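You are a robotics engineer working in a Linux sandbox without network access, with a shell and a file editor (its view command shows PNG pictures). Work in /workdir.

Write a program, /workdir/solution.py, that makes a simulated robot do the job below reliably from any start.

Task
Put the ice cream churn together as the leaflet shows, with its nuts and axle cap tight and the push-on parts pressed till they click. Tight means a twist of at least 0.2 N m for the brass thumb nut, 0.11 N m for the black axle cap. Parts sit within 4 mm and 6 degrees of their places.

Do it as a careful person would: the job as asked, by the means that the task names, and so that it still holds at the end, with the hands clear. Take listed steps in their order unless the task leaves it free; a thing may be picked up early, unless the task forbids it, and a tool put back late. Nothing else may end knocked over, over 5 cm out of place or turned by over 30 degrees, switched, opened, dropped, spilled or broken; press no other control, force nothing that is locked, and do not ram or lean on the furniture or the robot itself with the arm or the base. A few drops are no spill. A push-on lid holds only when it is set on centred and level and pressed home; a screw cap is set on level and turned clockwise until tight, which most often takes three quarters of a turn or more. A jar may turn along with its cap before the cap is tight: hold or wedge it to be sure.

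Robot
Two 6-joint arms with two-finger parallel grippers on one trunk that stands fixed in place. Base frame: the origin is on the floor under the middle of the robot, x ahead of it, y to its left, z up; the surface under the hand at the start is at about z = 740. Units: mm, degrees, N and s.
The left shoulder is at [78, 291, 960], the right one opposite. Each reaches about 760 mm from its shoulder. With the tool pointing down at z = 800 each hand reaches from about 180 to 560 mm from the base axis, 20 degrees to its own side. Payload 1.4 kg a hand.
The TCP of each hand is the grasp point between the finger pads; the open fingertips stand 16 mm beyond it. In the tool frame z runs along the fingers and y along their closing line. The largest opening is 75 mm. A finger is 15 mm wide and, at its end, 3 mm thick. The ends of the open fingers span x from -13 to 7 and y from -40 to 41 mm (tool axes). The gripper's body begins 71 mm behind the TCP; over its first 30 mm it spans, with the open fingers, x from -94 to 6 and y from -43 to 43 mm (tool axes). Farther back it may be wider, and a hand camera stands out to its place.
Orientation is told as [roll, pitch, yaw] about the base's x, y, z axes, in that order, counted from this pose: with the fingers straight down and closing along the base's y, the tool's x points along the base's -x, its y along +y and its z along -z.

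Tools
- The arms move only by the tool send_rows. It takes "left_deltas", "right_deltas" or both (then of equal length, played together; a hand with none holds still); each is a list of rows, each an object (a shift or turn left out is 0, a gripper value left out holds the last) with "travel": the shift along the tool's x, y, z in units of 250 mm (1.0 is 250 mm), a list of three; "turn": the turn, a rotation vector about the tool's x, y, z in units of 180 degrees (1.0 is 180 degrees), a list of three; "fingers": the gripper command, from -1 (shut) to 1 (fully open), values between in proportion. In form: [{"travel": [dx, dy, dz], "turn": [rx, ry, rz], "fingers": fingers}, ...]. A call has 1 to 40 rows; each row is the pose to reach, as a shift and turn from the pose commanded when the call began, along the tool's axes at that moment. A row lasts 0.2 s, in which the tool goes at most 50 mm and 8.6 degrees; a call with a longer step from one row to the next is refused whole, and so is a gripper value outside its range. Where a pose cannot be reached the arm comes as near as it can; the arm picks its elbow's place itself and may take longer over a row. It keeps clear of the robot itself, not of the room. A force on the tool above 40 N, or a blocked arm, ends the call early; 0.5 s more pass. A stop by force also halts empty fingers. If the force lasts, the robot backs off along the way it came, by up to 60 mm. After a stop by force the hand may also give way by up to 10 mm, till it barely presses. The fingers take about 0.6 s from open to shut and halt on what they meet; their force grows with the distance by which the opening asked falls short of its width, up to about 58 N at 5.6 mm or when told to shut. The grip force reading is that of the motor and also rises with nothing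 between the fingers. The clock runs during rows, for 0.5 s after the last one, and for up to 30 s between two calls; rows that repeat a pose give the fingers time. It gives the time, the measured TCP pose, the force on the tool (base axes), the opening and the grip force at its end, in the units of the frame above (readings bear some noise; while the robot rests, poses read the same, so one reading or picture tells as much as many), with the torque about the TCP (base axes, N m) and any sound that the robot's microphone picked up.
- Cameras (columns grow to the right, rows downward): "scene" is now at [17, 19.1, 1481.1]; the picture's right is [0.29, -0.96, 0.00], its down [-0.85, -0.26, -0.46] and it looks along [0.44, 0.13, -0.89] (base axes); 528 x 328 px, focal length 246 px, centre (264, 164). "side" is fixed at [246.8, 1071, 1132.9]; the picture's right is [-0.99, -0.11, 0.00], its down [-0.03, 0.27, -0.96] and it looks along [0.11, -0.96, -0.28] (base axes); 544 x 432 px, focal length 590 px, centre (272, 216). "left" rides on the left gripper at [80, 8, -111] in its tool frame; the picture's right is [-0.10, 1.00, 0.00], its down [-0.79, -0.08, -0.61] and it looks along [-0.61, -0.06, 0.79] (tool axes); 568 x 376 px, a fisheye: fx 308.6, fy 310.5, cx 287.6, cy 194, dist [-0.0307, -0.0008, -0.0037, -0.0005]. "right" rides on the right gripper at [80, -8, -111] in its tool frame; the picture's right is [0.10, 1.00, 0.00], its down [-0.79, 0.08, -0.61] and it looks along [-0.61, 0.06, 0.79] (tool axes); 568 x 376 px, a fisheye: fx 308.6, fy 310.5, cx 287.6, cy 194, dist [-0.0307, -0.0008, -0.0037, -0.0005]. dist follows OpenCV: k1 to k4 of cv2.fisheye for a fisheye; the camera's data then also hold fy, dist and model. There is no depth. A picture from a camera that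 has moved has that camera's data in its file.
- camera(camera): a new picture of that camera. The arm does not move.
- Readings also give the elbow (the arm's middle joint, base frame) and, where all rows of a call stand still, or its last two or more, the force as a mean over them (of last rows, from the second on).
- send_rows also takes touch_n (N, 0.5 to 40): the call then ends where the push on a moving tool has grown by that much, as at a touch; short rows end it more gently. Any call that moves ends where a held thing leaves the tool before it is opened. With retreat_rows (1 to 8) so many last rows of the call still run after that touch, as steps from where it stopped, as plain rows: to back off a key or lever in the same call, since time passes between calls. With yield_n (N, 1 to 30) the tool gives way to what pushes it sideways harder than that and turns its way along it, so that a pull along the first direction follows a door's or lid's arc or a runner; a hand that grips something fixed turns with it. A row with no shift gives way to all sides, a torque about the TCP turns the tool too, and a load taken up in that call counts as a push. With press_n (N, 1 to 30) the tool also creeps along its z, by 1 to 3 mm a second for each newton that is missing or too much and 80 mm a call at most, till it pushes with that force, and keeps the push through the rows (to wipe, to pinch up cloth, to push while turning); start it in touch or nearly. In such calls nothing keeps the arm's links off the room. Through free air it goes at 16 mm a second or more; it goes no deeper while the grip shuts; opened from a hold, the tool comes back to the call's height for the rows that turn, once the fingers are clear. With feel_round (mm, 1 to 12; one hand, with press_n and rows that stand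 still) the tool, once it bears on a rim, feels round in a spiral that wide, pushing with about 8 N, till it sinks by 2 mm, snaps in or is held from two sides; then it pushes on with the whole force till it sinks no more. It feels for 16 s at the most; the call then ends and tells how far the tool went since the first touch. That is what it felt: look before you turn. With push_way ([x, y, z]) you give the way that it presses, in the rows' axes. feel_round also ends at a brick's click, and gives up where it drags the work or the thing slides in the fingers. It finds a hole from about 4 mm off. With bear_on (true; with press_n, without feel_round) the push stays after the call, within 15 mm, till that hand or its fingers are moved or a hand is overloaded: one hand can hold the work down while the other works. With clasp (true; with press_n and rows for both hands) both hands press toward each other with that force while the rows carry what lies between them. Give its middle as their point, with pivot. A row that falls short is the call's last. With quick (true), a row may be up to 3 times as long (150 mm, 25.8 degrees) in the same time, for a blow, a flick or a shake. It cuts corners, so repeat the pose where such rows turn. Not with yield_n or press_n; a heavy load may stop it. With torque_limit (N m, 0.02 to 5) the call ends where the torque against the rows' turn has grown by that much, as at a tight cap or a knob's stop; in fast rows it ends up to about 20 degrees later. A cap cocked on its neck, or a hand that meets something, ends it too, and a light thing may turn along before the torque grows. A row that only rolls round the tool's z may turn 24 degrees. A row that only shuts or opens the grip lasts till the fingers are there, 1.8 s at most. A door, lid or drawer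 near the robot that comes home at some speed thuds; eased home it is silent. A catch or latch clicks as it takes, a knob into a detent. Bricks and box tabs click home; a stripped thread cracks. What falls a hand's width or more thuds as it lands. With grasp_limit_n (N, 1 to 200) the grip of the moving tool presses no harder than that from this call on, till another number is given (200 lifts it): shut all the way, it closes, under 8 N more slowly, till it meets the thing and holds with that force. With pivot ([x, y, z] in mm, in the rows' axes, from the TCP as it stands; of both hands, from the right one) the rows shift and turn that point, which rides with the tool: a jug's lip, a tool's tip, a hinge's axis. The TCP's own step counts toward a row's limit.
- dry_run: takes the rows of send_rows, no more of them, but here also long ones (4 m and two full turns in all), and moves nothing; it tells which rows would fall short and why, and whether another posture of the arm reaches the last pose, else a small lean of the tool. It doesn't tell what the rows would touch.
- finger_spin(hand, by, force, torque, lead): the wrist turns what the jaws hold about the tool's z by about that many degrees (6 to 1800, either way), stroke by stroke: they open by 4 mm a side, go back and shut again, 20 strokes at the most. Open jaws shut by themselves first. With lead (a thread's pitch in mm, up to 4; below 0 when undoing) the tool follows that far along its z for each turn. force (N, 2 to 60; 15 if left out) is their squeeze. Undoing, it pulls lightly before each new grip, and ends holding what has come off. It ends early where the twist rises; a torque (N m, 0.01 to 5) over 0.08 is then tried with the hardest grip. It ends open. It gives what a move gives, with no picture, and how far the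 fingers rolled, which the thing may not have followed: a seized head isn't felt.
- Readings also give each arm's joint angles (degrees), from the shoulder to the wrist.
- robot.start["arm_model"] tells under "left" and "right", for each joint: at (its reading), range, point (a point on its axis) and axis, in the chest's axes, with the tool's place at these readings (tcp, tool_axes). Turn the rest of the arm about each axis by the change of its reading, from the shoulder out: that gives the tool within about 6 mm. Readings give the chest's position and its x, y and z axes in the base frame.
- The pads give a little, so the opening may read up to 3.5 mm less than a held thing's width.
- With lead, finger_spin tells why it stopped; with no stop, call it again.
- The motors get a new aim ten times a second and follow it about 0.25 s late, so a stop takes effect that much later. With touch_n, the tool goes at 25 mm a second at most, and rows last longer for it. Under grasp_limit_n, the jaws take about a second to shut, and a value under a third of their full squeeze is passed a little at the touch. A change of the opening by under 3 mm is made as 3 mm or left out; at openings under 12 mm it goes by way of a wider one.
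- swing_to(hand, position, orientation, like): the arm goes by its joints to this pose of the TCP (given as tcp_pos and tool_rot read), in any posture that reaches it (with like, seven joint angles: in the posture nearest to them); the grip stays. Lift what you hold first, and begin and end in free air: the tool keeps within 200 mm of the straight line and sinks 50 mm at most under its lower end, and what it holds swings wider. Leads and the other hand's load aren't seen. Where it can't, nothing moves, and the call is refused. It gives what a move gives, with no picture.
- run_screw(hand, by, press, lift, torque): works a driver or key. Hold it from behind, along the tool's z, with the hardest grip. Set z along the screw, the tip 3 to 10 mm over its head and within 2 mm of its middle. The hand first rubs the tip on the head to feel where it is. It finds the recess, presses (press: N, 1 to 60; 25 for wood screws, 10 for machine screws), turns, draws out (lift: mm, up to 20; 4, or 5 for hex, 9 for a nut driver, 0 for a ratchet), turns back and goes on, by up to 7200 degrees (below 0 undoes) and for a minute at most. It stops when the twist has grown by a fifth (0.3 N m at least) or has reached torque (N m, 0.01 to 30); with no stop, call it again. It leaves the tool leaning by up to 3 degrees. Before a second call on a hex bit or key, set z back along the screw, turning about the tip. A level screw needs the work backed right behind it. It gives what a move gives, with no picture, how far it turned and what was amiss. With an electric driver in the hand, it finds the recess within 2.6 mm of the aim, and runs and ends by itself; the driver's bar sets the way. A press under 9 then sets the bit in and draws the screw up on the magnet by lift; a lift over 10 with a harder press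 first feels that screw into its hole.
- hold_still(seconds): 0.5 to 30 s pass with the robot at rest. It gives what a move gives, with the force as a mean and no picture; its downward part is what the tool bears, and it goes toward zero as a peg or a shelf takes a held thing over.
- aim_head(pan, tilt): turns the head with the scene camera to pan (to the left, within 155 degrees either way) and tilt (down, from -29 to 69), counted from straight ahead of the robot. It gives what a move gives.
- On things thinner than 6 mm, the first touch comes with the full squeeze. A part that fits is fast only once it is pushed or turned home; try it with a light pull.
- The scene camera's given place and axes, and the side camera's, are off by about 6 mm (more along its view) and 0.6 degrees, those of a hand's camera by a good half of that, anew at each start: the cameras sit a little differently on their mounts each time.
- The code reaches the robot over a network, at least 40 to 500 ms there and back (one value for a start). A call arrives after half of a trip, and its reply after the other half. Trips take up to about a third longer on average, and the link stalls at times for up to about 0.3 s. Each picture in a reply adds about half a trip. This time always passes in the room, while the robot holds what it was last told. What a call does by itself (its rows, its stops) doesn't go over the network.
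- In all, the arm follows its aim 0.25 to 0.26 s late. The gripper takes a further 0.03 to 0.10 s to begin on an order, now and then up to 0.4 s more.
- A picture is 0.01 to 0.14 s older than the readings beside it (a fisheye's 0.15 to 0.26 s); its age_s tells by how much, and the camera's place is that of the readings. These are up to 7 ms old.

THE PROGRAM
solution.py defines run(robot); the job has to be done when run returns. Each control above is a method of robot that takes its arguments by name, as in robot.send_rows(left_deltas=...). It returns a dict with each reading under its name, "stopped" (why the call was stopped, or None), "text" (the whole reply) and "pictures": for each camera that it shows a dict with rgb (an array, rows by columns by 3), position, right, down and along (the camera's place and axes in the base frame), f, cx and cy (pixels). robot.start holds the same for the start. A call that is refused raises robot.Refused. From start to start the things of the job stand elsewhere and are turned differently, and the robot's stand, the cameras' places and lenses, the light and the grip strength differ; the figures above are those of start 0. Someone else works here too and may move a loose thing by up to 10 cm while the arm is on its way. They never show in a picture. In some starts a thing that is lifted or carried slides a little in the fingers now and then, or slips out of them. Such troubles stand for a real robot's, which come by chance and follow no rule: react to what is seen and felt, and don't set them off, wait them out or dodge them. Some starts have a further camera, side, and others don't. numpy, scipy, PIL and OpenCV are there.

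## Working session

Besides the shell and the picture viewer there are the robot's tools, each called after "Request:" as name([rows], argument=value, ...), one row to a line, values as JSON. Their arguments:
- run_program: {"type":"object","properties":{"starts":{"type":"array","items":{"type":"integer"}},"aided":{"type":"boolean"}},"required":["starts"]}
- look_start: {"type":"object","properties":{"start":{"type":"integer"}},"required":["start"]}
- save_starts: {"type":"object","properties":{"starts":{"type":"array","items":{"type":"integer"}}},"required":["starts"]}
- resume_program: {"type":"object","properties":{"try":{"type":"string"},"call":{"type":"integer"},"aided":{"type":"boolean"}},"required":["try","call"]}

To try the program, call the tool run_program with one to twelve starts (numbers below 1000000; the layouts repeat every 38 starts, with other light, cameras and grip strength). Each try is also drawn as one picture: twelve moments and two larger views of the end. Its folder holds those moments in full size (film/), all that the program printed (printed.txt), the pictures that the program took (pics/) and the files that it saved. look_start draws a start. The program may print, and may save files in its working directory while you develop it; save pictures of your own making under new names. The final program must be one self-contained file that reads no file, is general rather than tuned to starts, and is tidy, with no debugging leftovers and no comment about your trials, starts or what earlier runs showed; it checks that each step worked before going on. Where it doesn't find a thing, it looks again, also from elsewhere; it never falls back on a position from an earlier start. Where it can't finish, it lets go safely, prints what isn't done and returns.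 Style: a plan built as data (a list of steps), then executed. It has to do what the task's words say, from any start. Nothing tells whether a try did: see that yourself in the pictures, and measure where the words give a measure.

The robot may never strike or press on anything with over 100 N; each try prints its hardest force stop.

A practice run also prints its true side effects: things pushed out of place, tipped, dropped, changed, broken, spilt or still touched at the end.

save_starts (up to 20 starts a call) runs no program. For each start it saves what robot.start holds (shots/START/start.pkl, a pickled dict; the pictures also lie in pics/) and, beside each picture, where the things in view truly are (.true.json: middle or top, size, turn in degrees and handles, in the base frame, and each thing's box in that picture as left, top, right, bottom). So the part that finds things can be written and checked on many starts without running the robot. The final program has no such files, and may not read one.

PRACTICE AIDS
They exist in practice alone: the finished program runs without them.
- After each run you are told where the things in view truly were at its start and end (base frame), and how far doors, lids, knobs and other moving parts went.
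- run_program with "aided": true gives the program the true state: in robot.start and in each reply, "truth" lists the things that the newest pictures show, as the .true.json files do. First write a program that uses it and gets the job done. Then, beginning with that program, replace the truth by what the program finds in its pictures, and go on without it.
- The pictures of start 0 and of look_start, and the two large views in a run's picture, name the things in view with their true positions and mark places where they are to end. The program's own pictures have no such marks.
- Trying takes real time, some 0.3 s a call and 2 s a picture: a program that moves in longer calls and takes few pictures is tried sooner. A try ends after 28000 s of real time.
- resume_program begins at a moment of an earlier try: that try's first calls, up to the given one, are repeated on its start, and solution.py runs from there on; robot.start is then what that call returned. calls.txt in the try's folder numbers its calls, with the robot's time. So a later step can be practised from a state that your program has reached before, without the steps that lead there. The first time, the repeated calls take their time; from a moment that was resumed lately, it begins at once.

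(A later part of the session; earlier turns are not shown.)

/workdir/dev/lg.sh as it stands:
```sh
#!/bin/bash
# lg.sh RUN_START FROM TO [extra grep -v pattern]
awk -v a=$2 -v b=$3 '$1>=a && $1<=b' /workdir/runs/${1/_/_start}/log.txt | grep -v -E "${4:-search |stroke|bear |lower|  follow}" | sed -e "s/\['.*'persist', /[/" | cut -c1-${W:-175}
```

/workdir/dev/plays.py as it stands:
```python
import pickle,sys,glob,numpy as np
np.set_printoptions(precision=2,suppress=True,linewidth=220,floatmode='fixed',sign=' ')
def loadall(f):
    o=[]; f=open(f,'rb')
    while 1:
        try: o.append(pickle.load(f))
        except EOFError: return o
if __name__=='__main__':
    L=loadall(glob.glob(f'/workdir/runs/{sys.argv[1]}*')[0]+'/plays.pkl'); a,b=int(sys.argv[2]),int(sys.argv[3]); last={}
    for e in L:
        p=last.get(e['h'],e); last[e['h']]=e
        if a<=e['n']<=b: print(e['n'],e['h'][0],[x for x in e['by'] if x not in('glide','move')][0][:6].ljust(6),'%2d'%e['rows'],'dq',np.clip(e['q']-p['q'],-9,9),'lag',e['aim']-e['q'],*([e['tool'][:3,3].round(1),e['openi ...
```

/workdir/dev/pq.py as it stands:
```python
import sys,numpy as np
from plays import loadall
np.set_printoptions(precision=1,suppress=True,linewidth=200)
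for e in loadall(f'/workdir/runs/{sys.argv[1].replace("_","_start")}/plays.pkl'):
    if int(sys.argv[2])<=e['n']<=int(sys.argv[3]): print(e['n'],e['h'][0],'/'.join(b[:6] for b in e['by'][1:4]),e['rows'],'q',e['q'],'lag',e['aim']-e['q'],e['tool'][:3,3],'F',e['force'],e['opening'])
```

Request:
run_program(starts=[76,77,90,91,95,100,104,112,113,116,117,118], aided=true)

```text
start 76: the program ran to its end; ended at 2313 s after 1054 calls; force stops 0; side effects: none; picture: runs/038_start76/film.png
truly, at the start (base frame, mm): wooden churn pail middle [435.0, 212.0, 815.0], turned 180.0 degrees; cream can middle [454.0, 529.0, 798.0], turned -80.0 degrees; white dasher middle [475.0, 411.0, 817.0], turned -80.0 degrees; can lid middle [368.0, 453.0, 759.0], turned -80.0 degrees; green gear bridge middle [236.0, 437.0, 775.0], turned -81.0 degrees; large yellow gear middle [225.0, -57.0, 762.0], turned -121.0 degrees; brass thumb nut middle [210.0, -155.0, 755.0], turned -61.0 degrees; brass thumb nut middle [261.0, -256.0, 750.0], turned -64.0 degrees; small orange gear middle [453.0, -222.0, 753.0], turned 144.0 degrees; clear gear cover middle [312.0, -157.0, 757.0], turned 85.0 degrees; green crank middle [392.0, -75.0, 760.0], turned 2.0 degrees; black axle cap middle [395.0, -182.0, 756.0], turned -88.0 degrees; red crank grip middle [594.0, -170.0, 752.0], turned -159.0 degrees; blue gear board middle [338.0, -123.0, 745.0], turned -88.0 degrees; grey can board middle [376.0, 454.0, 747.0], turned -80.0 degrees; churn leaflet middle [707.0, 176.0, 873.0], turned -79.0 degrees
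truly, at the end (base frame, mm): wooden churn pail middle [301.0, 98.0, 815.0], turned 178.0 degrees; cream can middle [301.0, 97.0, 800.0], turned -81.0 degrees; white dasher middle [299.0, 97.0, 823.0], turned -108.0 degrees; can lid middle [300.0, 98.0, 855.0], turned -155.0 degrees; green gear bridge middle [301.0, 98.0, 895.0], turned -2.0 degrees; large yellow gear middle [337.0, 97.0, 896.0], turned 13.0 degrees; brass thumb nut middle [211.0, 102.0, 885.0], turned 128.0 degrees; brass thumb nut middle [391.0, 95.0, 885.0], turned 124.0 degrees; small orange gear middle [299.0, 97.0, 887.0], turned 25.0 degrees; clear gear cover middle [323.0, 98.0, 888.0], turned -2.0 degrees; green crank middle [336.0, 68.0, 910.0], turned -1.0 degrees; black axle cap middle [337.0, 97.0, 919.0], turned 9.0 degrees; red crank grip middle [336.0, 36.0, 927.0], turned -155.0 degrees; grey can board middle [376.0, 454.0, 747.0], turned -80.0 degrees; blue gear board middle [338.0, -123.0, 745.0], turned -88.0 degrees
can: the can has moved
The churn is put together.

start 77: the program ran to its end; ended at 2138 s after 974 calls; force stops 0; side effects: none; picture: runs/038_start77/film.png
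truly, at the start (base frame, mm): wooden churn pail middle [404.0, 84.0, 815.0], turned 110.0 degrees; cream can middle [601.0, 352.0, 794.0], turned 167.0 degrees; white dasher middle [483.0, 308.0, 817.0], turned -102.0 degrees; can lid middle [399.0, 387.0, 759.0], turned -102.0 degrees; green gear bridge middle [313.0, 439.0, 780.0], turned 83.0 degrees; large yellow gear middle [316.0, -224.0, 762.0], turned 75.0 degrees; brass thumb nut middle [440.0, -424.0, 750.0], turned -77.0 degrees; brass thumb nut middle [263.0, -232.0, 755.0], turned 5.0 degrees; small orange gear middle [282.0, -363.0, 753.0], turned -6.0 degrees; clear gear cover middle [382.0, -312.0, 757.0], turned 105.0 degrees; green crank middle [457.0, -245.0, 760.0], turned 4.0 degrees; black axle cap middle [309.0, -306.0, 756.0], turned -41.0 degrees; red crank grip middle [494.0, -335.0, 760.0], turned 84.0 degrees; blue gear board middle [406.0, -296.0, 745.0], turned -86.0 degrees; grey can board middle [407.0, 385.0, 747.0], turned -102.0 degrees
truly, at the end (base frame, mm): wooden churn pail middle [370.0, 56.0, 815.0], turned 111.0 degrees; cream can middle [370.0, 55.0, 800.0], turned 163.0 degrees; white dasher middle [369.0, 55.0, 823.0], turned -143.0 degrees; can lid middle [369.0, 55.0, 855.0], turned 147.0 degrees; green gear bridge middle [369.0, 57.0, 895.0], turned -69.0 degrees; large yellow gear middle [382.0, 23.0, 896.0], turned 26.0 degrees; brass thumb nut middle [402.0, -28.0, 885.0], turned 6.0 degrees; brass thumb nut middle [338.0, 140.0, 885.0], turned 150.0 degrees; small orange gear middle [369.0, 55.0, 887.0], turned 151.0 degrees; clear gear cover middle [377.0, 36.0, 888.0], turned -69.0 degrees; green crank middle [355.0, 14.0, 910.0], turned -71.0 degrees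; black axle cap middle [382.0, 23.0, 919.0], turned -115.0 degrees; red crank grip middle [325.0, 3.0, 927.0], turned 152.0 degrees; grey can board middle [407.0, 385.0, 747.0], turned -102.0 degrees; blue gear board middle [406.0, -296.0, 745.0], turned -86.0 degrees
The churn is put together.

start 90: the program ran to its end; ended at 1772 s after 988 calls; force stops 0; side effects: none; picture: runs/038_start90/film.png
truly, at the start (base frame, mm): wooden churn pail middle [411.0, 243.0, 815.0], turned 21.0 degrees; cream can middle [568.0, 558.0, 798.0], turned -111.0 degrees; white dasher middle [533.0, 428.0, 817.0], turned 110.0 degrees; can lid middle [455.0, 537.0, 759.0], turned -111.0 degrees; green gear bridge middle [369.0, 570.0, 780.0], turned -111.0 degrees; large yellow gear middle [415.0, -37.0, 762.0], turned -77.0 degrees; brass thumb nut middle [341.0, -4.0, 755.0], turned 29.0 degrees; brass thumb nut middle [327.0, -130.0, 755.0], turned -116.0 degrees; small orange gear middle [483.0, -192.0, 753.0], turned -145.0 degrees; clear gear cover middle [408.0, -131.0, 757.0], turned -83.0 degrees; green crank middle [475.0, -45.0, 760.0], turned 7.0 degrees; black axle cap middle [473.0, -117.0, 756.0], turned -92.0 degrees; red crank grip middle [628.0, -4.0, 752.0], turned 23.0 degrees; blue gear board middle [426.0, -98.0, 745.0], turned -83.0 degrees; grey can board middle [462.0, 535.0, 747.0], turned -111.0 degrees
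truly, at the end (base frame, mm): wooden churn pail middle [329.0, 166.0, 815.0], turned 55.0 degrees; cream can middle [329.0, 167.0, 800.0], turned 121.0 degrees; white dasher middle [328.0, 166.0, 823.0], turned -50.0 degrees; can lid middle [329.0, 166.0, 855.0], turned -174.0 degrees; green gear bridge middle [329.0, 166.0, 895.0], turned -125.0 degrees; large yellow gear middle [308.0, 137.0, 896.0], turned -62.0 degrees; brass thumb nut middle [278.0, 92.0, 885.0], turned 39.0 degrees; brass thumb nut middle [381.0, 240.0, 885.0], turned -124.0 degrees; small orange gear middle [328.0, 165.0, 887.0], turned -122.0 degrees; clear gear cover middle [316.0, 148.0, 888.0], turned -125.0 degrees; green crank middle [285.0, 153.0, 910.0], turned -125.0 degrees; black axle cap middle [308.0, 137.0, 919.0], turned 155.0 degrees; red crank grip middle [258.0, 171.0, 927.0], turned -108.0 degrees; grey can board middle [462.0, 534.0, 747.0], turned -111.0 degrees
The churn is put together.

start 91: the program ran to its end; ended at 2110 s after 1074 calls; force stops 0; side effects: none; picture: runs/038_start91/film.png
truly, at the start (base frame, mm): wooden churn pail middle [568.0, 203.0, 815.0], turned 123.0 degrees; cream can middle [726.0, 524.0, 795.0], turned 120.0 degrees; white dasher middle [606.0, 414.0, 817.0], turned -97.0 degrees; can lid middle [487.0, 410.0, 759.0], turned -178.0 degrees; green gear bridge middle [379.0, 374.0, 775.0], turned 82.0 degrees; large yellow gear middle [471.0, -69.0, 762.0], turned -98.0 degrees; brass thumb nut middle [361.0, -134.0, 755.0], turned 155.0 degrees; brass thumb nut middle [367.0, -185.0, 755.0], turned 74.0 degrees; small orange gear middle [545.0, -188.0, 753.0], turned 130.0 degrees; clear gear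 cover middle [461.0, -168.0, 757.0], turned -98.0 degrees; green crank middle [547.0, -102.0, 760.0], turned -8.0 degrees; black axle cap middle [574.0, -249.0, 756.0], turned 56.0 degrees; red crank grip middle [702.0, -130.0, 751.0], turned -28.0 degrees; blue gear board middle [487.0, -140.0, 745.0], turned -98.0 degrees
truly, at the end (base frame, mm): wooden churn pail middle [391.0, 74.0, 815.0], turned 62.0 degrees; cream can middle [390.0, 74.0, 800.0], turned 114.0 degrees; white dasher middle [390.0, 74.0, 823.0], turned -131.0 degrees; can lid middle [390.0, 74.0, 855.0], turned 116.0 degrees; green gear bridge middle [390.0, 75.0, 895.0], turned 62.0 degrees; large yellow gear middle [407.0, 107.0, 896.0], turned 145.0 degrees; brass thumb nut middle [433.0, 153.0, 885.0], turned 11.0 degrees; brass thumb nut middle [348.0, -5.0, 885.0], turned 31.0 degrees; small orange gear middle [390.0, 74.0, 887.0], turned 17.0 degrees; clear gear cover middle [401.0, 95.0, 888.0], turned 61.0 degrees; green crank middle [433.0, 94.0, 910.0], turned 62.0 degrees; black axle cap middle [407.0, 107.0, 919.0], turned 109.0 degrees; red crank grip middle [461.0, 79.0, 927.0], turned -107.0 degrees; grey can board middle [524.0, 484.0, 747.0], turned -97.0 degrees
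The churn is put together.

start 95: the program ran to its end; ended at 1948 s after 1040 calls; force stops 0; side effects: none; picture: runs/038_start95/film.png
truly, at the start (base frame, mm): wooden churn pail middle [460.0, 51.0, 815.0], turned 53.0 degrees; cream can middle [595.0, 397.0, 798.0], turned -87.0 degrees; white dasher middle [601.0, 258.0, 817.0], turned -87.0 degrees; can lid middle [471.0, 353.0, 759.0], turned 1.0 degrees; green gear bridge middle [343.0, 345.0, 772.0], turned -92.0 degrees; large yellow gear middle [377.0, -229.0, 762.0], turned -81.0 degrees; brass thumb nut middle [304.0, -235.0, 755.0], turned 133.0 degrees; brass thumb nut middle [315.0, -313.0, 755.0], turned 180.0 degrees; small orange gear middle [307.0, -383.0, 753.0], turned -33.0 degrees; clear gear cover middle [402.0, -328.0, 757.0], turned -94.0 degrees; green crank middle [484.0, -255.0, 760.0], turned -4.0 degrees; black axle cap middle [470.0, -336.0, 756.0], turned 92.0 degrees; red crank grip middle [551.0, -121.0, 751.0], turned -43.0 degrees; blue gear board middle [426.0, -298.0, 745.0], turned -94.0 degrees; grey can board middle [508.0, 333.0, 747.0], turned -87.0 degrees
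truly, at the end (base frame, mm): wooden churn pail middle [382.0, 19.0, 815.0], turned 51.0 degrees; cream can middle [380.0, 19.0, 800.0], turned -147.0 degrees; white dasher middle [381.0, 18.0, 823.0], turned -116.0 degrees; can lid middle [380.0, 19.0, 855.0], turned -66.0 degrees; green gear bridge middle [383.0, 19.0, 895.0], turned 51.0 degrees; large yellow gear middle [405.0, 47.0, 896.0], turned -98.0 degrees; brass thumb nut middle [438.0, 89.0, 885.0], turned -146.0 degrees; brass thumb nut middle [325.0, -51.0, 885.0], turned 139.0 degrees; small orange gear middle [381.0, 18.0, 887.0], turned -169.0 degrees; clear gear cover middle [396.0, 36.0, 888.0], turned 51.0 degrees; green crank middle [427.0, 28.0, 910.0], turned 51.0 degrees; black axle cap middle [405.0, 47.0, 919.0], turned 96.0 degrees; red crank grip middle [452.0, 8.0, 927.0], turned -103.0 degrees; blue gear board middle [426.0, -298.0, 745.0], turned -94.0 degrees; grey can board middle [508.0, 333.0, 747.0], turned -87.0 degrees
The churn is put together.

start 100: the program ran to its end; ended at 1926 s after 966 calls; force stops 0; side effects: none; picture: runs/038_start100/film.png
truly, at the start (base frame, mm): wooden churn pail middle [426.0, 99.0, 815.0], turned 124.0 degrees; cream can middle [643.0, 410.0, 790.0], turned -104.0 degrees; white dasher middle [540.0, 381.0, 817.0], turned -93.0 degrees; can lid middle [445.0, 446.0, 759.0], turned -93.0 degrees; green gear bridge middle [353.0, 452.0, 780.0], turned -93.0 degrees; large yellow gear middle [324.0, -102.0, 762.0], turned 62.0 degrees; brass thumb nut middle [269.0, -127.0, 755.0], turned 4.0 degrees; brass thumb nut middle [277.0, -168.0, 755.0], turned 12.0 degrees; small orange gear middle [328.0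, -276.0, 753.0], turned -123.0 degrees; clear gear cover middle [393.0, -220.0, 757.0], turned -86.0 degrees; green crank middle [453.0, -111.0, 760.0], turned -174.0 degrees; black axle cap middle [479.0, -276.0, 756.0], turned -34.0 degrees; red crank grip middle [530.0, -227.0, 760.0], turned 170.0 degrees; blue gear board middle [412.0, -188.0, 745.0], turned -86.0 degrees; grey can board middle [453.0, 446.0, 747.0], turned -93.0 degrees
truly, at the end (base frame, mm): wooden churn pail middle [316.0, 59.0, 815.0], turned 122.0 degrees; cream can middle [315.0, 60.0, 800.0], turned 149.0 degrees; white dasher middle [315.0, 59.0, 823.0], turned -146.0 degrees; can lid middle [315.0, 60.0, 855.0], turned -176.0 degrees; green gear bridge middle [315.0, 60.0, 895.0], turned 122.0 degrees; large yellow gear middle [296.0, 90.0, 896.0], turned 65.0 degrees; brass thumb nut middle [364.0, -17.0, 885.0], turned -150.0 degrees; brass thumb nut middle [268.0, 136.0, 885.0], turned -124.0 degrees; small orange gear middle [315.0, 59.0, 887.0], turned -178.0 degrees; clear gear cover middle [303.0, 79.0, 888.0], turned 122.0 degrees; green crank middle [320.0, 106.0, 910.0], turned 122.0 degrees; black axle cap middle [296.0, 91.0, 919.0], turned 66.0 degrees; red crank grip middle [348.0, 122.0, 927.0], turned 77.0 degrees; grey can board middle [453.0, 446.0, 747.0], turned -93.0 degrees; blue gear board middle [412.0, -188.0, 745.0], turned -86.0 degrees
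The churn is put together.

start 104: the program ran to its end; ended at 2091 s after 1133 calls; force stops 0; side effects: none; picture: runs/038_start104/film.png
truly, at the start (base frame, mm): wooden churn pail middle [459.0, 252.0, 815.0], turned -121.0 degrees; cream can middle [649.0, 470.0, 790.0], turned -144.0 degrees; white dasher middle [486.0, 478.0, 817.0], turned -88.0 degrees; can lid middle [386.0, 534.0, 759.0], turned -88.0 degrees; green gear bridge middle [447.0, 652.0, 776.0], turned 11.0 degrees; large yellow gear middle [338.0, -12.0, 762.0], turned -84.0 degrees; brass thumb nut middle [237.0, 43.0, 747.0], turned -98.0 degrees; brass thumb nut middle [244.0, -77.0, 755.0], turned -176.0 degrees; small orange gear middle [261.0, -133.0, 753.0], turned -149.0 degrees; clear gear cover middle [352.0, -110.0, 757.0], turned -84.0 degrees; green crank middle [430.0, -13.0, 760.0], turned -73.0 degrees; black axle cap middle [416.0, -77.0, 756.0], turned -120.0 degrees; red crank grip middle [588.0, 14.0, 751.0], turned 148.0 degrees; blue gear board middle [370.0, -77.0, 745.0], turned -84.0 degrees; grey can board middle [394.0, 535.0, 747.0], turned -88.0 degrees
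truly, at the end (base frame, mm): wooden churn pail middle [366.0, 148.0, 815.0], turned -124.0 degrees; cream can middle [367.0, 148.0, 800.0], turned 98.0 degrees; white dasher middle [365.0, 148.0, 823.0], turned 147.0 degrees; can lid middle [366.0, 148.0, 855.0], turned -151.0 degrees; green gear bridge middle [365.0, 148.0, 895.0], turned 56.0 degrees; large yellow gear middle [385.0, 178.0, 896.0], turned -62.0 degrees; brass thumb nut middle [316.0, 73.0, 885.0], turned -176.0 degrees; brass thumb nut middle [416.0, 223.0, 885.0], turned -135.0 degrees; small orange gear middle [365.0, 148.0, 887.0], turned -106.0 degrees; clear gear cover middle [377.0, 166.0, 888.0], turned 57.0 degrees; green crank middle [409.0, 162.0, 910.0], turned 56.0 degrees; black axle cap middle [385.0, 178.0, 919.0], turned 18.0 degrees; red crank grip middle [436.0, 144.0, 927.0], turned 65.0 degrees; grey can board middle [394.0, 535.0, 747.0], turned -88.0 degrees
can: the fingers did not get to the can
The churn is put together.

start 112: the program ran to its end; ended at 2464 s after 1085 calls; force stops 0; side effects: none; picture: runs/038_start112/film.png
truly, at the start (base frame, mm): wooden churn pail middle [586.0, 108.0, 815.0], turned 117.0 degrees; cream can middle [599.0, 490.0, 799.0], turned 92.0 degrees; white dasher middle [578.0, 396.0, 817.0], turned -94.0 degrees; can lid middle [485.0, 464.0, 759.0], turned -94.0 degrees; green gear bridge middle [393.0, 471.0, 780.0], turned -94.0 degrees; large yellow gear middle [457.0, -126.0, 762.0], turned -94.0 degrees; brass thumb nut middle [411.0, -82.0, 755.0], turned -179.0 degrees; brass thumb nut middle [359.0, -194.0, 755.0], turned -118.0 degrees; small orange gear middle [353.0, -93.0, 753.0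], turned 108.0 degrees; clear gear cover middle [452.0, -225.0, 757.0], turned -94.0 degrees; green crank middle [535.0, -153.0, 760.0], turned -4.0 degrees; black axle cap middle [529.0, -301.0, 756.0], turned 32.0 degrees; red crank grip middle [691.0, -174.0, 751.0], turned 26.0 degrees; grey can board middle [493.0, 463.0, 747.0], turned -94.0 degrees; blue gear board middle [477.0, -196.0, 745.0], turned -94.0 degrees
truly, at the end (base frame, mm): wooden churn pail middle [391.0, 68.0, 815.0], turned 55.0 degrees; cream can middle [390.0, 68.0, 800.0], turned -3.0 degrees; white dasher middle [389.0, 67.0, 823.0], turned -139.0 degrees; can lid middle [389.0, 68.0, 855.0], turned -173.0 degrees; green gear bridge middle [390.0, 68.0, 895.0], turned -125.0 degrees; large yellow gear middle [369.0, 38.0, 896.0], turned -108.0 degrees; brass thumb nut middle [339.0, -6.0, 885.0], turned 157.0 degrees; brass thumb nut middle [443.0, 141.0, 885.0], turned 118.0 degrees; small orange gear middle [389.0, 67.0, 887.0], turned 177.0 degrees; clear gear cover middle [378.0, 50.0, 888.0], turned -125.0 degrees; green crank middle [346.0, 56.0, 910.0], turned -126.0 degrees; black axle cap middle [370.0, 39.0, 919.0], turned -66.0 degrees; red crank grip middle [320.0, 75.0, 927.0], turned 158.0 degrees; grey can board middle [493.0, 463.0, 747.0], turned -94.0 degrees
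small gear: the fingers did not get to the small gear
The churn is put together.

start 113: the program ran to its end; ended at 2268 s after 1199 calls; force stops 0; side effects: none; picture: runs/038_start113/film.png
truly, at the start (base frame, mm): wooden churn pail middle [484.0, 172.0, 815.0], turned -24.0 degrees; cream can middle [626.0, 523.0, 798.0], turned -87.0 degrees; white dasher middle [650.0, 413.0, 818.0], turned -103.0 degrees; can lid middle [531.0, 458.0, 759.0], turned -87.0 degrees; green gear bridge middle [439.0, 452.0, 780.0], turned -87.0 degrees; large yellow gear middle [470.0, -57.0, 762.0], turned -90.0 degrees; brass thumb nut middle [388.0, -29.0, 755.0], turned -84.0 degrees; brass thumb nut middle [334.0, -56.0, 750.0], turned -83.0 degrees; small orange gear middle [374.0, -117.0, 753.0], turned -92.0 degrees; clear gear cover middle [475.0, -174.0, 757.0], turned 90.0 degrees; green crank middle [550.0, -78.0, 760.0], turned 0.0 degrees; black axle cap middle [383.0, -228.0, 756.0], turned -65.0 degrees; red crank grip middle [694.0, -65.0, 752.0], turned 75.0 degrees; grey can board middle [539.0, 458.0, 747.0], turned -87.0 degrees; blue gear board middle [495.0, -125.0, 745.0], turned -90.0 degrees
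truly, at the end (base frame, mm): wooden churn pail middle [382.0, 120.0, 815.0], turned 33.0 degrees; cream can middle [381.0, 120.0, 800.0], turned -83.0 degrees; white dasher middle [381.0, 121.0, 823.0], turned 165.0 degrees; can lid middle [380.0, 121.0, 855.0], turned -131.0 degrees; green gear bridge middle [381.0, 120.0, 895.0], turned -147.0 degrees; large yellow gear middle [351.0, 100.0, 896.0], turned -72.0 degrees; brass thumb nut middle [307.0, 71.0, 885.0], turned -131.0 degrees; brass thumb nut middle [457.0, 169.0, 885.0], turned -20.0 degrees; small orange gear middle [381.0, 121.0, 887.0], turned 156.0 degrees; clear gear cover middle [363.0, 108.0, 888.0], turned -147.0 degrees; green crank middle [336.0, 125.0, 910.0], turned -150.0 degrees; black axle cap middle [351.0, 101.0, 919.0], turned 8.0 degrees; red crank grip middle [320.0, 153.0, 927.0], turned 131.0 degrees; grey can board middle [539.0, 458.0, 747.0], turned -87.0 degrees
grip: the fingers did not get to the grip
The churn is put together.

start 116: the program ran to its end; ended at 2211 s after 1109 calls; force stops 0; side effects: none; picture: runs/038_start116/film.png
truly, at the start (base frame, mm): wooden churn pail middle [449.0, 105.0, 815.0], turned -16.0 degrees; cream can middle [545.0, 486.0, 798.0], turned -85.0 degrees; white dasher middle [610.0, 276.0, 809.0], turned -115.0 degrees; can lid middle [442.0, 476.0, 759.0], turned 3.0 degrees; green gear bridge middle [361.0, 410.0, 780.0], turned -85.0 degrees; large yellow gear middle [420.0, -107.0, 762.0], turned -90.0 degrees; brass thumb nut middle [313.0, -104.0, 755.0], turned 140.0 degrees; brass thumb nut middle [419.0, -44.0, 750.0], turned 21.0 degrees; small orange gear middle [328.0, -278.0, 753.0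], turned -111.0 degrees; clear gear cover middle [423.0, -206.0, 757.0], turned -90.0 degrees; green crank middle [500.0, -129.0, 760.0], turned 0.0 degrees; black axle cap middle [349.0, -229.0, 756.0], turned -85.0 degrees; red crank grip middle [511.0, -231.0, 760.0], turned -108.0 degrees; grey can board middle [461.0, 419.0, 747.0], turned -85.0 degrees; blue gear board middle [445.0, -175.0, 745.0], turned -90.0 degrees
truly, at the end (base frame, mm): wooden churn pail middle [338.0, 63.0, 815.0], turned -20.0 degrees; cream can middle [337.0, 63.0, 800.0], turned -147.0 degrees; white dasher middle [336.0, 63.0, 823.0], turned -168.0 degrees; can lid middle [336.0, 62.0, 855.0], turned 115.0 degrees; green gear bridge middle [337.0, 63.0, 895.0], turned 160.0 degrees; large yellow gear middle [303.0, 76.0, 896.0], turned -51.0 degrees; brass thumb nut middle [254.0, 94.0, 885.0], turned -10.0 degrees; brass thumb nut middle [423.0, 32.0, 885.0], turned 25.0 degrees; small orange gear middle [336.0, 63.0, 887.0], turned 130.0 degrees; clear gear cover middle [317.0, 71.0, 888.0], turned 160.0 degrees; green crank middle [313.0, 103.0, 910.0], turned 160.0 degrees; black axle cap middle [303.0, 75.0, 919.0], turned 65.0 degrees; red crank grip middle [324.0, 133.0, 927.0], turned 81.0 degrees; grey can board middle [461.0, 419.0, 747.0], turned -85.0 degrees; blue gear board middle [445.0, -175.0, 745.0], turned -90.0 degrees
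crank: the right arm was stopped: stopped in row 4 (right hand): the held thing left the tool; the commanded pose is now the measured one
The churn is put together.

start 117: the program ran to its end; ended at 2054 s after 1044 calls; force stops 0; side effects: none; picture: runs/038_start117/film.png
truly, at the start (base frame, mm): wooden churn pail middle [520.0, 18.0, 815.0], turned 21.0 degrees; cream can middle [522.0, 391.0, 798.0], turned -90.0 degrees; white dasher middle [683.0, 308.0, 809.0], turned 73.0 degrees; can lid middle [406.0, 285.0, 759.0], turned 93.0 degrees; green gear bridge middle [289.0, 232.0, 776.0], turned -81.0 degrees; large yellow gear middle [379.0, -186.0, 762.0], turned -33.0 degrees; brass thumb nut middle [285.0, -306.0, 750.0], turned -108.0 degrees; brass thumb nut middle [456.0, -176.0, 755.0], turned -76.0 degrees; small orange gear middle [324.0, -244.0, 753.0], turned 10.0 degrees; clear gear cover middle [423.0, -306.0, 757.0], turned -90.0 degrees; green crank middle [500.0, -261.0, 760.0], turned -12.0 degrees; black axle cap middle [504.0, -351.0, 756.0], turned -109.0 degrees; red crank grip middle [527.0, -139.0, 756.0], turned 61.0 degrees; blue gear board middle [445.0, -275.0, 745.0], turned -90.0 degrees; grey can board middle [432.0, 331.0, 747.0], turned -90.0 degrees
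truly, at the end (base frame, mm): wooden churn pail middle [394.0, -6.0, 815.0], turned 22.0 degrees; cream can middle [393.0, -4.0, 800.0], turned -157.0 degrees; white dasher middle [393.0, -5.0, 823.0], turned 9.0 degrees; can lid middle [393.0, -5.0, 855.0], turned 37.0 degrees; green gear bridge middle [393.0, -6.0, 895.0], turned -157.0 degrees; large yellow gear middle [360.0, -20.0, 896.0], turned -54.0 degrees; brass thumb nut middle [311.0, -40.0, 885.0], turned 20.0 degrees; brass thumb nut middle [477.0, 28.0, 885.0], turned -123.0 degrees; small orange gear middle [393.0, -5.0, 887.0], turned -11.0 degrees; clear gear cover middle [373.0, -14.0, 888.0], turned -157.0 degrees; green crank middle [349.0, 7.0, 910.0], turned -157.0 degrees; black axle cap middle [360.0, -20.0, 919.0], turned 107.0 degrees; red crank grip middle [336.0, 36.0, 927.0], turned 155.0 degrees; grey can board middle [432.0, 331.0, 747.0], turned -90.0 degrees; blue gear board middle [445.0, -275.0, 745.0], turned -90.0 degrees
The churn is put together.

start 118: the program ran to its end; ended at 1991 s after 1061 calls; force stops 0; side effects: none; picture: runs/038_start118/film.png
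truly, at the start (base frame, mm): wooden churn pail middle [525.0, 164.0, 815.0], turned -7.0 degrees; cream can middle [624.0, 487.0, 798.0], turned -92.0 degrees; white dasher middle [778.0, 451.0, 809.0], turned 123.0 degrees; can lid middle [569.0, 358.0, 759.0], turned -9.0 degrees; green gear bridge middle [434.0, 473.0, 777.0], turned 174.0 degrees; large yellow gear middle [526.0, -39.0, 762.0], turned 103.0 degrees; brass thumb nut middle [455.0, -188.0, 755.0], turned 172.0 degrees; brass thumb nut middle [458.0, -38.0, 755.0], turned 131.0 degrees; small orange gear middle [438.0, -250.0, 753.0], turned 85.0 degrees; clear gear cover middle [530.0, -162.0, 757.0], turned -77.0 degrees; green crank middle [587.0, -69.0, 760.0], turned 13.0 degrees; black axle cap middle [447.0, -92.0, 756.0], turned -124.0 degrees; red crank grip middle [647.0, -11.0, 759.0], turned -45.0 degrees; grey can board middle [532.0, 430.0, 747.0], turned -92.0 degrees
truly, at the end (base frame, mm): wooden churn pail middle [434.0, 113.0, 815.0], turned 33.0 degrees; cream can middle [433.0, 113.0, 800.0], turned -163.0 degrees; white dasher middle [433.0, 112.0, 823.0], turned 107.0 degrees; can lid middle [433.0, 113.0, 855.0], turned -39.0 degrees; green gear bridge middle [434.0, 114.0, 895.0], turned -147.0 degrees; large yellow gear middle [403.0, 94.0, 896.0], turned 55.0 degrees; brass thumb nut middle [509.0, 163.0, 885.0], turned -122.0 degrees; brass thumb nut middle [359.0, 64.0, 885.0], turned 131.0 degrees; small orange gear middle [433.0, 112.0, 887.0], turned 55.0 degrees; clear gear cover middle [415.0, 102.0, 888.0], turned -148.0 degrees; green crank middle [388.0, 119.0, 910.0], turned -148.0 degrees; black axle cap middle [403.0, 94.0, 919.0], turned -173.0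 degrees; red crank grip middle [371.0, 146.0, 927.0], turned -166.0 degrees; grey can board middle [532.0, 430.0, 747.0], turned -92.0 degrees
The churn is put together.
```

View /workdir/runs/038_start112/film.png

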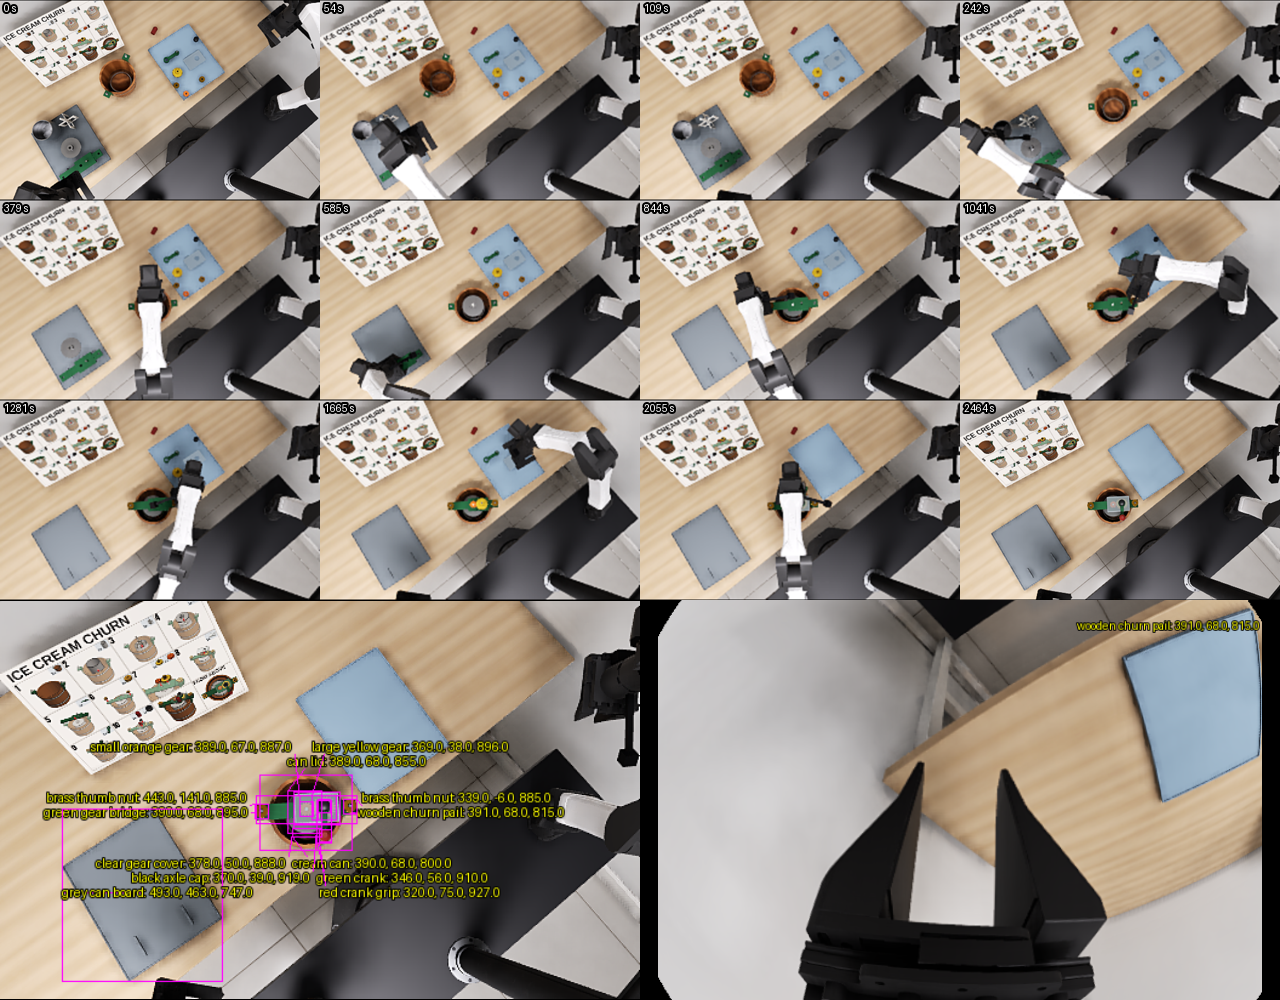

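```bash
cd /workdir; grep -H "!!" runs/038_start*/log.txt | cut -c1-190; cd dev; for s in $(grep -l "did not get to" ../runs/038_start*/log.txt); do r=$(basename $(dirname $s)); for n in $(grep "did not get to" $s | awk '{print $1}'); do echo $r $n; python3 pq.py ${r/_start/_} $((n-9)) $n | cut -c1-200; done; done
```

```text
runs/038_start104/log.txt: 103   206 !! trouble the fingers did not get to the can ['persist', 'carry_out', 'fetch', 'pick', 'take_hold']
runs/038_start112/log.txt: 623  1370 !! trouble the fingers did not get to the small gear ['persist', 'carry_out', 'fetch', 'pick', 'take_hold']
runs/038_start113/log.txt:1141  2143 !! trouble the fingers did not get to the grip ['persist', 'carry_out', 'fetch', 'pick', 'take_hold']
runs/038_start116/log.txt: 769  1515 !! trouble the right arm was stopped: stopped in row 4 (right hand): the held thing left the tool; the commanded pose is now the measured one ['approach'
runs/038_start76/log.txt:  95   222 !! trouble the can has moved ['persist', 'carry_out', 'fetch', 'pick', 'take_hold']
038_start104 103
95 l lead/slide/take_h 6 q [-17.8  62.7  42.2  43.4 101.1  22.6] lag [-0.3  1.1 -1.4  0.9 -0.3 -0.3] [ 621.1  492.1  843.0] F [-4.5, -2.0, -0.2] 20.0
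96 l lead/move/settle 9 q [-18.0  63.2  41.0  44.2 101.4  22.6] lag [-0.3  0.6 -0.2  0.2  0.3  0.0] [ 620.4  495.8  843.5] F [-3.8, -1.7, 0.2] 20.0
97 l lead/move/settle 7 q [-18.0  63.2  41.3  44.0 101.9  22.6] lag [-0.1 -0.0  0.7 -0.3  0.5  0.1] [ 619.7  496.3  842.3] F [2.5, 0.4, 0.4] 20.0
98 l lead/move/settle 7 q [-18.1  63.3  42.3  43.4 101.4  22.7] lag [-0.3 -0.1 -0.1  0.1 -0.5  0.0] [ 618.2  495.8  837.0] F [-3.0, -0.7, -0.8] 20.0
99 l lead/move/settle 8 q [-18.1  63.2  40.6  44.6 101.8  22.7] lag [-0.1  0.0  0.5 -0.4  0.4  0.0] [ 620.5  497.1  846.5] F [-1.9, 0.4, 0.1] 20.0
100 l lead/move/settle 7 q [-18.1  63.2  42.3  43.6 101.9  22.7] lag [-0.0 -0.1 -0.2  0.1  0.6  0.1] [ 617.3  496.6  837.7] F [2.8, 0.4, -0.1] 20.0
101 l lead/move/settle 5 q [-18.0  63.3  40.2  44.5 102.1  22.8] lag [-0.2 -0.1  1.0 -0.5  0.3 -0.0] [ 622.1  497.2  847.9] F [-2.9, -1.1, -0.1] 20.0
102 l lead/move/settle 11 q [-18.3  63.3  42.2  43.7 101.2  22.8] lag [-0.3 -0.1 -0.3  0.1 -0.4  0.1] [ 617.1  496.5  836.5] F [-4.1, -1.9, -0.4] 20.0
103 l lead/move/settle 10 q [-18.3  63.2  40.2  44.2 101.4  22.9] lag [-0.1 -0.8  1.1 -0.4  0.2 -0.1] [ 622.7  498.7  848.3] F [3.4, 0.5, 0.3] 20.0
038_start112 623
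615 l lead/slide/take_h 6 q [ 69.2  59.7  73.6  44.8 117.9 -87.5] lag [-0.5  1.6  0.3 -1.4  0.5 -0.3] [343.4 -96.7 768.2] F [-3.3, 1.7, 2.9] 40.1
616 l lead/move/settle 12 q [ 69.2  59.7  73.5  44.9 117.9 -87.5] lag [-0.8  1.5 -0.1 -1.3 -0.1  0.1] [343.8 -96.6 768.3] F [-3.0, -3.3, 3.9] 40.1
617 l lead/move/settle 11 q [ 69.2  59.7  73.7  44.7 118.1 -87.4] lag [-1.0  1.8  0.2 -1.5 -0.2  0.1] [343.8 -96.2 768.0] F [-2.8, 0.4, 3.0] 40.1
618 l lead/move/settle 11 q [ 69.2  59.8  73.5  44.9 118.2 -87.3] lag [-1.1  1.8  0.0 -1.8 -0.3 -0.5] [344.3 -96.1 767.9] F [-4.9, 3.7, 6.1] 40.1
619 l lead/move/settle 11 q [ 69.2  59.8  73.6  44.7 118.2 -87.6] lag [-1.3  2.0  0.3 -1.9 -0.9 -0.4] [344.2 -96.2 767.7] F [-4.4, -0.3, 4.9] 40.1
620 l lead/move/settle 10 q [ 69.1  59.8  73.6  44.7 118.1 -87.5] lag [-1.4  2.2 -0.2 -1.8 -0.9 -0.1] [344.6 -95.9 767.7] F [-4.0, 0.9, 5.8] 40.1
621 l lead/move/settle 8 q [ 69.1  59.8  73.7  44.6 118.2 -87.6] lag [-1.6  2.4 -0.2 -2.0 -1.1  0.1] [344.9 -95.7 767.5] F [-4.9, 2.4, 5.9] 40.1
622 l lead/move/settle 9 q [ 69.0  59.9  73.4  44.8 118.1 -87.5] lag [-1.7  2.4  0.1 -2.4 -1.1 -0.0] [345.4 -95.9 767.5] F [-4.8, -1.3, 7.0] 40.1
623 l lead/move/settle 10 q [ 69.0  60.0  73.3  44.8 118.1 -87.4] lag [-1.8  2.6  0.6 -2.7 -1.2 -0.0] [345.6 -95.7 767.2] F [-5.5, -1.1, 8.3] 40.2
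038_start113 1141
1133 r lead/slide/take_h 6 q [-31.2  25.9 140.6 -29.3  66.0 -18.1] lag [ 0.2  1.5 -0.6 -1.7  0.1  0.4] [ 412.4 -435.9  760.4] F [-5.9, 1.4, 6.4] 38.8
1134 r lead/move/settle 9 q [-31.1  25.8 140.6 -29.3  66.0 -17.9] lag [ 0.4  1.5 -0.6 -1.7 -0.9 -0.1] [ 412.5 -435.4  760.5] F [-5.6, 0.5, 4.8] 38.8
1135 r lead/move/settle 10 q [-31.3  25.9 140.6 -29.4  65.7 -18.1] lag [ 0.1  1.6 -0.8 -1.8 -1.3 -0.4] [ 413.2 -433.9  760.3] F [-5.8, 0.6, 6.3] 38.8
1136 r lead/move/settle 9 q [-31.4  26.0 140.5 -29.3  65.5 -17.8] lag [ 0.1  1.7 -0.9 -2.0 -1.0 -0.3] [ 413.3 -434.0  760.4] F [-5.6, 0.3, 8.2] 38.8
1137 r lead/move/settle 8 q [-31.7  26.1 140.4 -29.4  64.8 -18.0] lag [ 0.3  1.8 -1.0 -2.1 -0.6 -0.6] [ 413.2 -434.4  760.5] F [-6.6, 1.7, 8.1] 38.5
1138 r lead/move/settle 11 q [-31.5  26.1 140.4 -29.5  65.3 -17.6] lag [ 0.6  2.0 -1.2 -2.2  0.2 -0.4] [ 412.8 -435.9  760.3] F [-9.3, 2.4, 9.3] 38.5
1139 r lead/move/settle 9 q [-31.3  26.1 140.4 -29.3  65.7 -17.6] lag [ 0.8  2.2 -1.3 -2.6  0.2 -1.1] [ 413.1 -435.5  760.0] F [-10.6, 2.4, 15.2] 38.5
1140 r lead/move/settle 11 q [-31.2  26.0 140.2 -28.8  65.7 -17.8] lag [ 0.9  2.4 -1.3 -3.2 -0.3 -1.1] [ 413.2 -435.1  760.1] F [-12.2, 1.6, 13.7] 38.5
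1141 r lead/move/settle 15 q [-31.1  26.1 140.3 -28.9  65.7 -18.2] lag [ 1.1  2.5 -0.4 -3.8 -0.8 -0.8] [ 412.8 -435.0  759.6] F [-10.1, 0.9, 14.1] 38.5
```

```bash
cd /workdir/dev && cat > t60.py <<'EOF'
import glob,numpy as np
from plays import loadall
np.set_printoptions(precision=2,suppress=True,linewidth=200)
A=[]
for f in sorted(glob.glob('/workdir/runs/038_*/plays.pkl')):
    L=np.array([e['lags'] for e in loadall(f)]); A.append(L)
A=np.concatenate(A)-np.outer([-1,1],[0.25,0.8,0.45,0.45,0.4,0.4])
for p in (0,1,10,50,90,99,100): print(p,np.percentile(A,p,axis=0).ravel())
EOF
python3 t60.py; cd ..; dev/lg.sh 038_112 590 720; dev/lg.sh 038_116 750 830
```

```text
0 [-1.40 -0.58 -1.15 -1.88 -0.98 -0.43 -0.50 -0.80 -0.87 -0.85 -0.45 -0.56]
1 [-0.51 -0.42 -0.73 -0.64 -0.50 -0.38 -0.34 -0.67 -0.43 -0.62 -0.28 -0.42]
10 [-0.18 -0.27 -0.47 -0.17 -0.26 -0.14 -0.16 -0.37 -0.24 -0.39 -0.15 -0.23]
50 [-0.00 -0.03 -0.14  0.11 -0.03  0.06 -0.02 -0.14  0.02 -0.16  0.01 -0.04]
90 [ 0.16  0.22  0.17  0.33  0.16  0.26  0.14  0.15  0.30  0.10  0.21  0.14]
99 [ 0.28  0.40  0.45  0.53  0.29  0.43  0.32  0.86  0.60  0.29  0.42  0.32]
100 [ 0.40  0.61  0.86  0.80  0.39  0.76  0.73  1.64  0.96  0.70  0.66  0.54]
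 594  1303  release None
 604  1320  churn 0.56 pail (389.9 67.9 815.3 y55 t0.1 m0.58) T(391 68 815 y55 t0) nut (338.4 -5.8 886.6 y56 t0.2 m0.64) T(339 -6 885 y157 t0)
 604  1320 == 6 small gear cpu 49
 604  1320  plan left cost 4.1 hold (0, 0, 7.6) tilt 25 direct
 611  1338  inspect small gear (352.3 -94.2 751.2 y6 t0.5 m0.42) T(353 -93 753 y108 t0)
 611  1338  plan left cost 5.3 hold (0, 0, 7.6) tilt 30 direct
 623  1370 !! trouble the fingers did not get to the small gear ['persist', 'carry_out', 'fetch', 'pick', 'take_hold']
 623  1370  recover
 623  1370  release None
 634  1392  churn 0.58 pail (390.1 68.1 814.9 y55 t0.2 m0.64) T(391 68 815 y55 t0) nut (338.6 -5.6 886.2 y56 t0.2 m0.61) T(339 -6 885 y157 t0)
 634  1392 == 6 small gear cpu 51
 634  1392  plan right cost 6.9 hold (0, 0, 7.6) tilt 25 direct
 644  1417  inspect small gear (352.8 -93.5 753.3 y33 t1.0 m0.61) T(354 -93 753 y108 t0)
 644  1417  plan right cost 5.0 hold (0, 0, 7.6) tilt 25 direct
 652  1435  hold small gear (352.8 -93.5 753.4 y33 t1.2 m0.61) T(355 -93 753 y108 t0) lock 0.55 off [1.18 0.29 1.1 ] 22.8
 654  1439  picked [ 0.1  0.1  0.4 -0.2  0.   0.4] far 0.0 m 0.45
 654  1439 == fit small gear cpu 52
 656  1444  approach small gear (392.0 66.3 913.2 y102 t0.3 m0.53) T(393 65 913 y177 t1) drift [-0.7 -0.6  1.1 -0.  -0.   0.1] q [ 44.  43.  59.  63.  73. -40.]
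 665  1467   poke aim [-0.  -0.1  0. ] got [-2.5  1.2 -0.   0.4] tilt 0.3 m 0.57/0.55 T(387 67 898 y178 t1)
 675  1490   poke aim [ 0.2  0.5 -0. ] got [-0.3 -0.9 -2.1 -0.3] tilt 0.9 m 0.48/0.56 T(390 67 896 y177 t1)
 685  1511   poke aim [-0.2  0.1 -0. ] got [ 0.5 -2.1 -1.1  0.1] tilt 0.7 m 0.50/0.56 T(391 66 897 y177 t1)
 694  1531   poke aim [ 0.9  1.1 -0. ] got [-1.3 -0.5 -9.1  0. ] tilt 1.7 m 0.48/0.54 T(389 66 889 y177 t1)
 696  1536       said ['heard: snap']
 696  1536  release small gear (389.7 67.3 886.6 y103 t1.5 m0.48) T(390 67 887 y178 t0)
 706  1556  churn 0.53 pail (390.4 67.1 815.6 y55 t0.1 m0.56) T(391 68 815 y55 t0) small gear (388.4 66.8 889.0 y103 t0.1 m0.55) T(389 67 887 y178 t0)
 706  1556 == 7 large gear cpu 55
 706  1556  plan right cost 2.8 hold (0, 0, 18) tilt 20 direct
 712  1572  inspect large gear (456.7 -125.9 762.4 y20 t0.7 m0.41) T(458 -126 762 y-94 t0)
 712  1572  plan right cost 2.8 hold (0, 0, 18) tilt 20 direct
 720  1589  hold large gear (457.0 -125.8 762.2 y20 t0.5 m0.46) T(458 -127 762 y-95 t0) lock 0.54 off [ 1.34 -0.15  0.28] 19.4
 750  1479  churn 0.53 pail (336.6 62.0 815.3 y160 t0.1 m0.59) T(338 63 815 y-20 t0) cover (314.8 69.7 888.8 y160 t0.1 m0.58) T(317 71 888 y160 t0)
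 750  1479 == 9 crank cpu 61
 750  1479  plan right cost 3.0 hold (0, 0, 7.6) tilt 10 direct
 757  1494  inspect crank (498.9 -128.5 761.3 y-90 t0.8 m0.54) T(500 -128 760 y0 t0)
 757  1494  plan right cost 3.0 hold (0, 0, 7.6) tilt 10 direct
 764  1508  hold crank (499.0 -128.6 761.5 y-90 t0.6 m0.55) T(500 -129 761 y0 t0) lock 0.50 off [ 0.15  0.29 -0.95] 26.4
 766  1511  picked [ 0.4 -0.1 -0.7  0.1 -0.1 -0.1] far -0.6 m 0.43
 766  1511 == fit crank cpu 62
 767  1513       said ['stopped in row 4 (right hand): the held thing left the tool; the commanded pose is now the measured one']
 769  1515 !! trouble the right arm was stopped: stopped in row 4 (right hand): the held thing left the tool; the commanded pose is now the measured one ['approach', 'go', 'mo
 769  1515  recover
 770  1518  release crank (534.4 -133.1 865.6 y-86 t10.0 m0.43) T(504 -107 760 y-12 t0)
 782  1543  churn 0.46 pail (336.9 62.2 815.6 y160 t0.1 m0.58) T(338 63 815 y-20 t0)
 782  1543 == 9 crank cpu 64
 782  1543  plan right cost 9.7 hold (0, 0, 7.6) tilt 10 relay [ 339.85 -104.85  748.  ]
 794  1566  inspect crank (502.9 -107.7 761.6 y-102 t0.1 m0.55) T(504 -107 760 y-12 t0)
 794  1566  survey again
```

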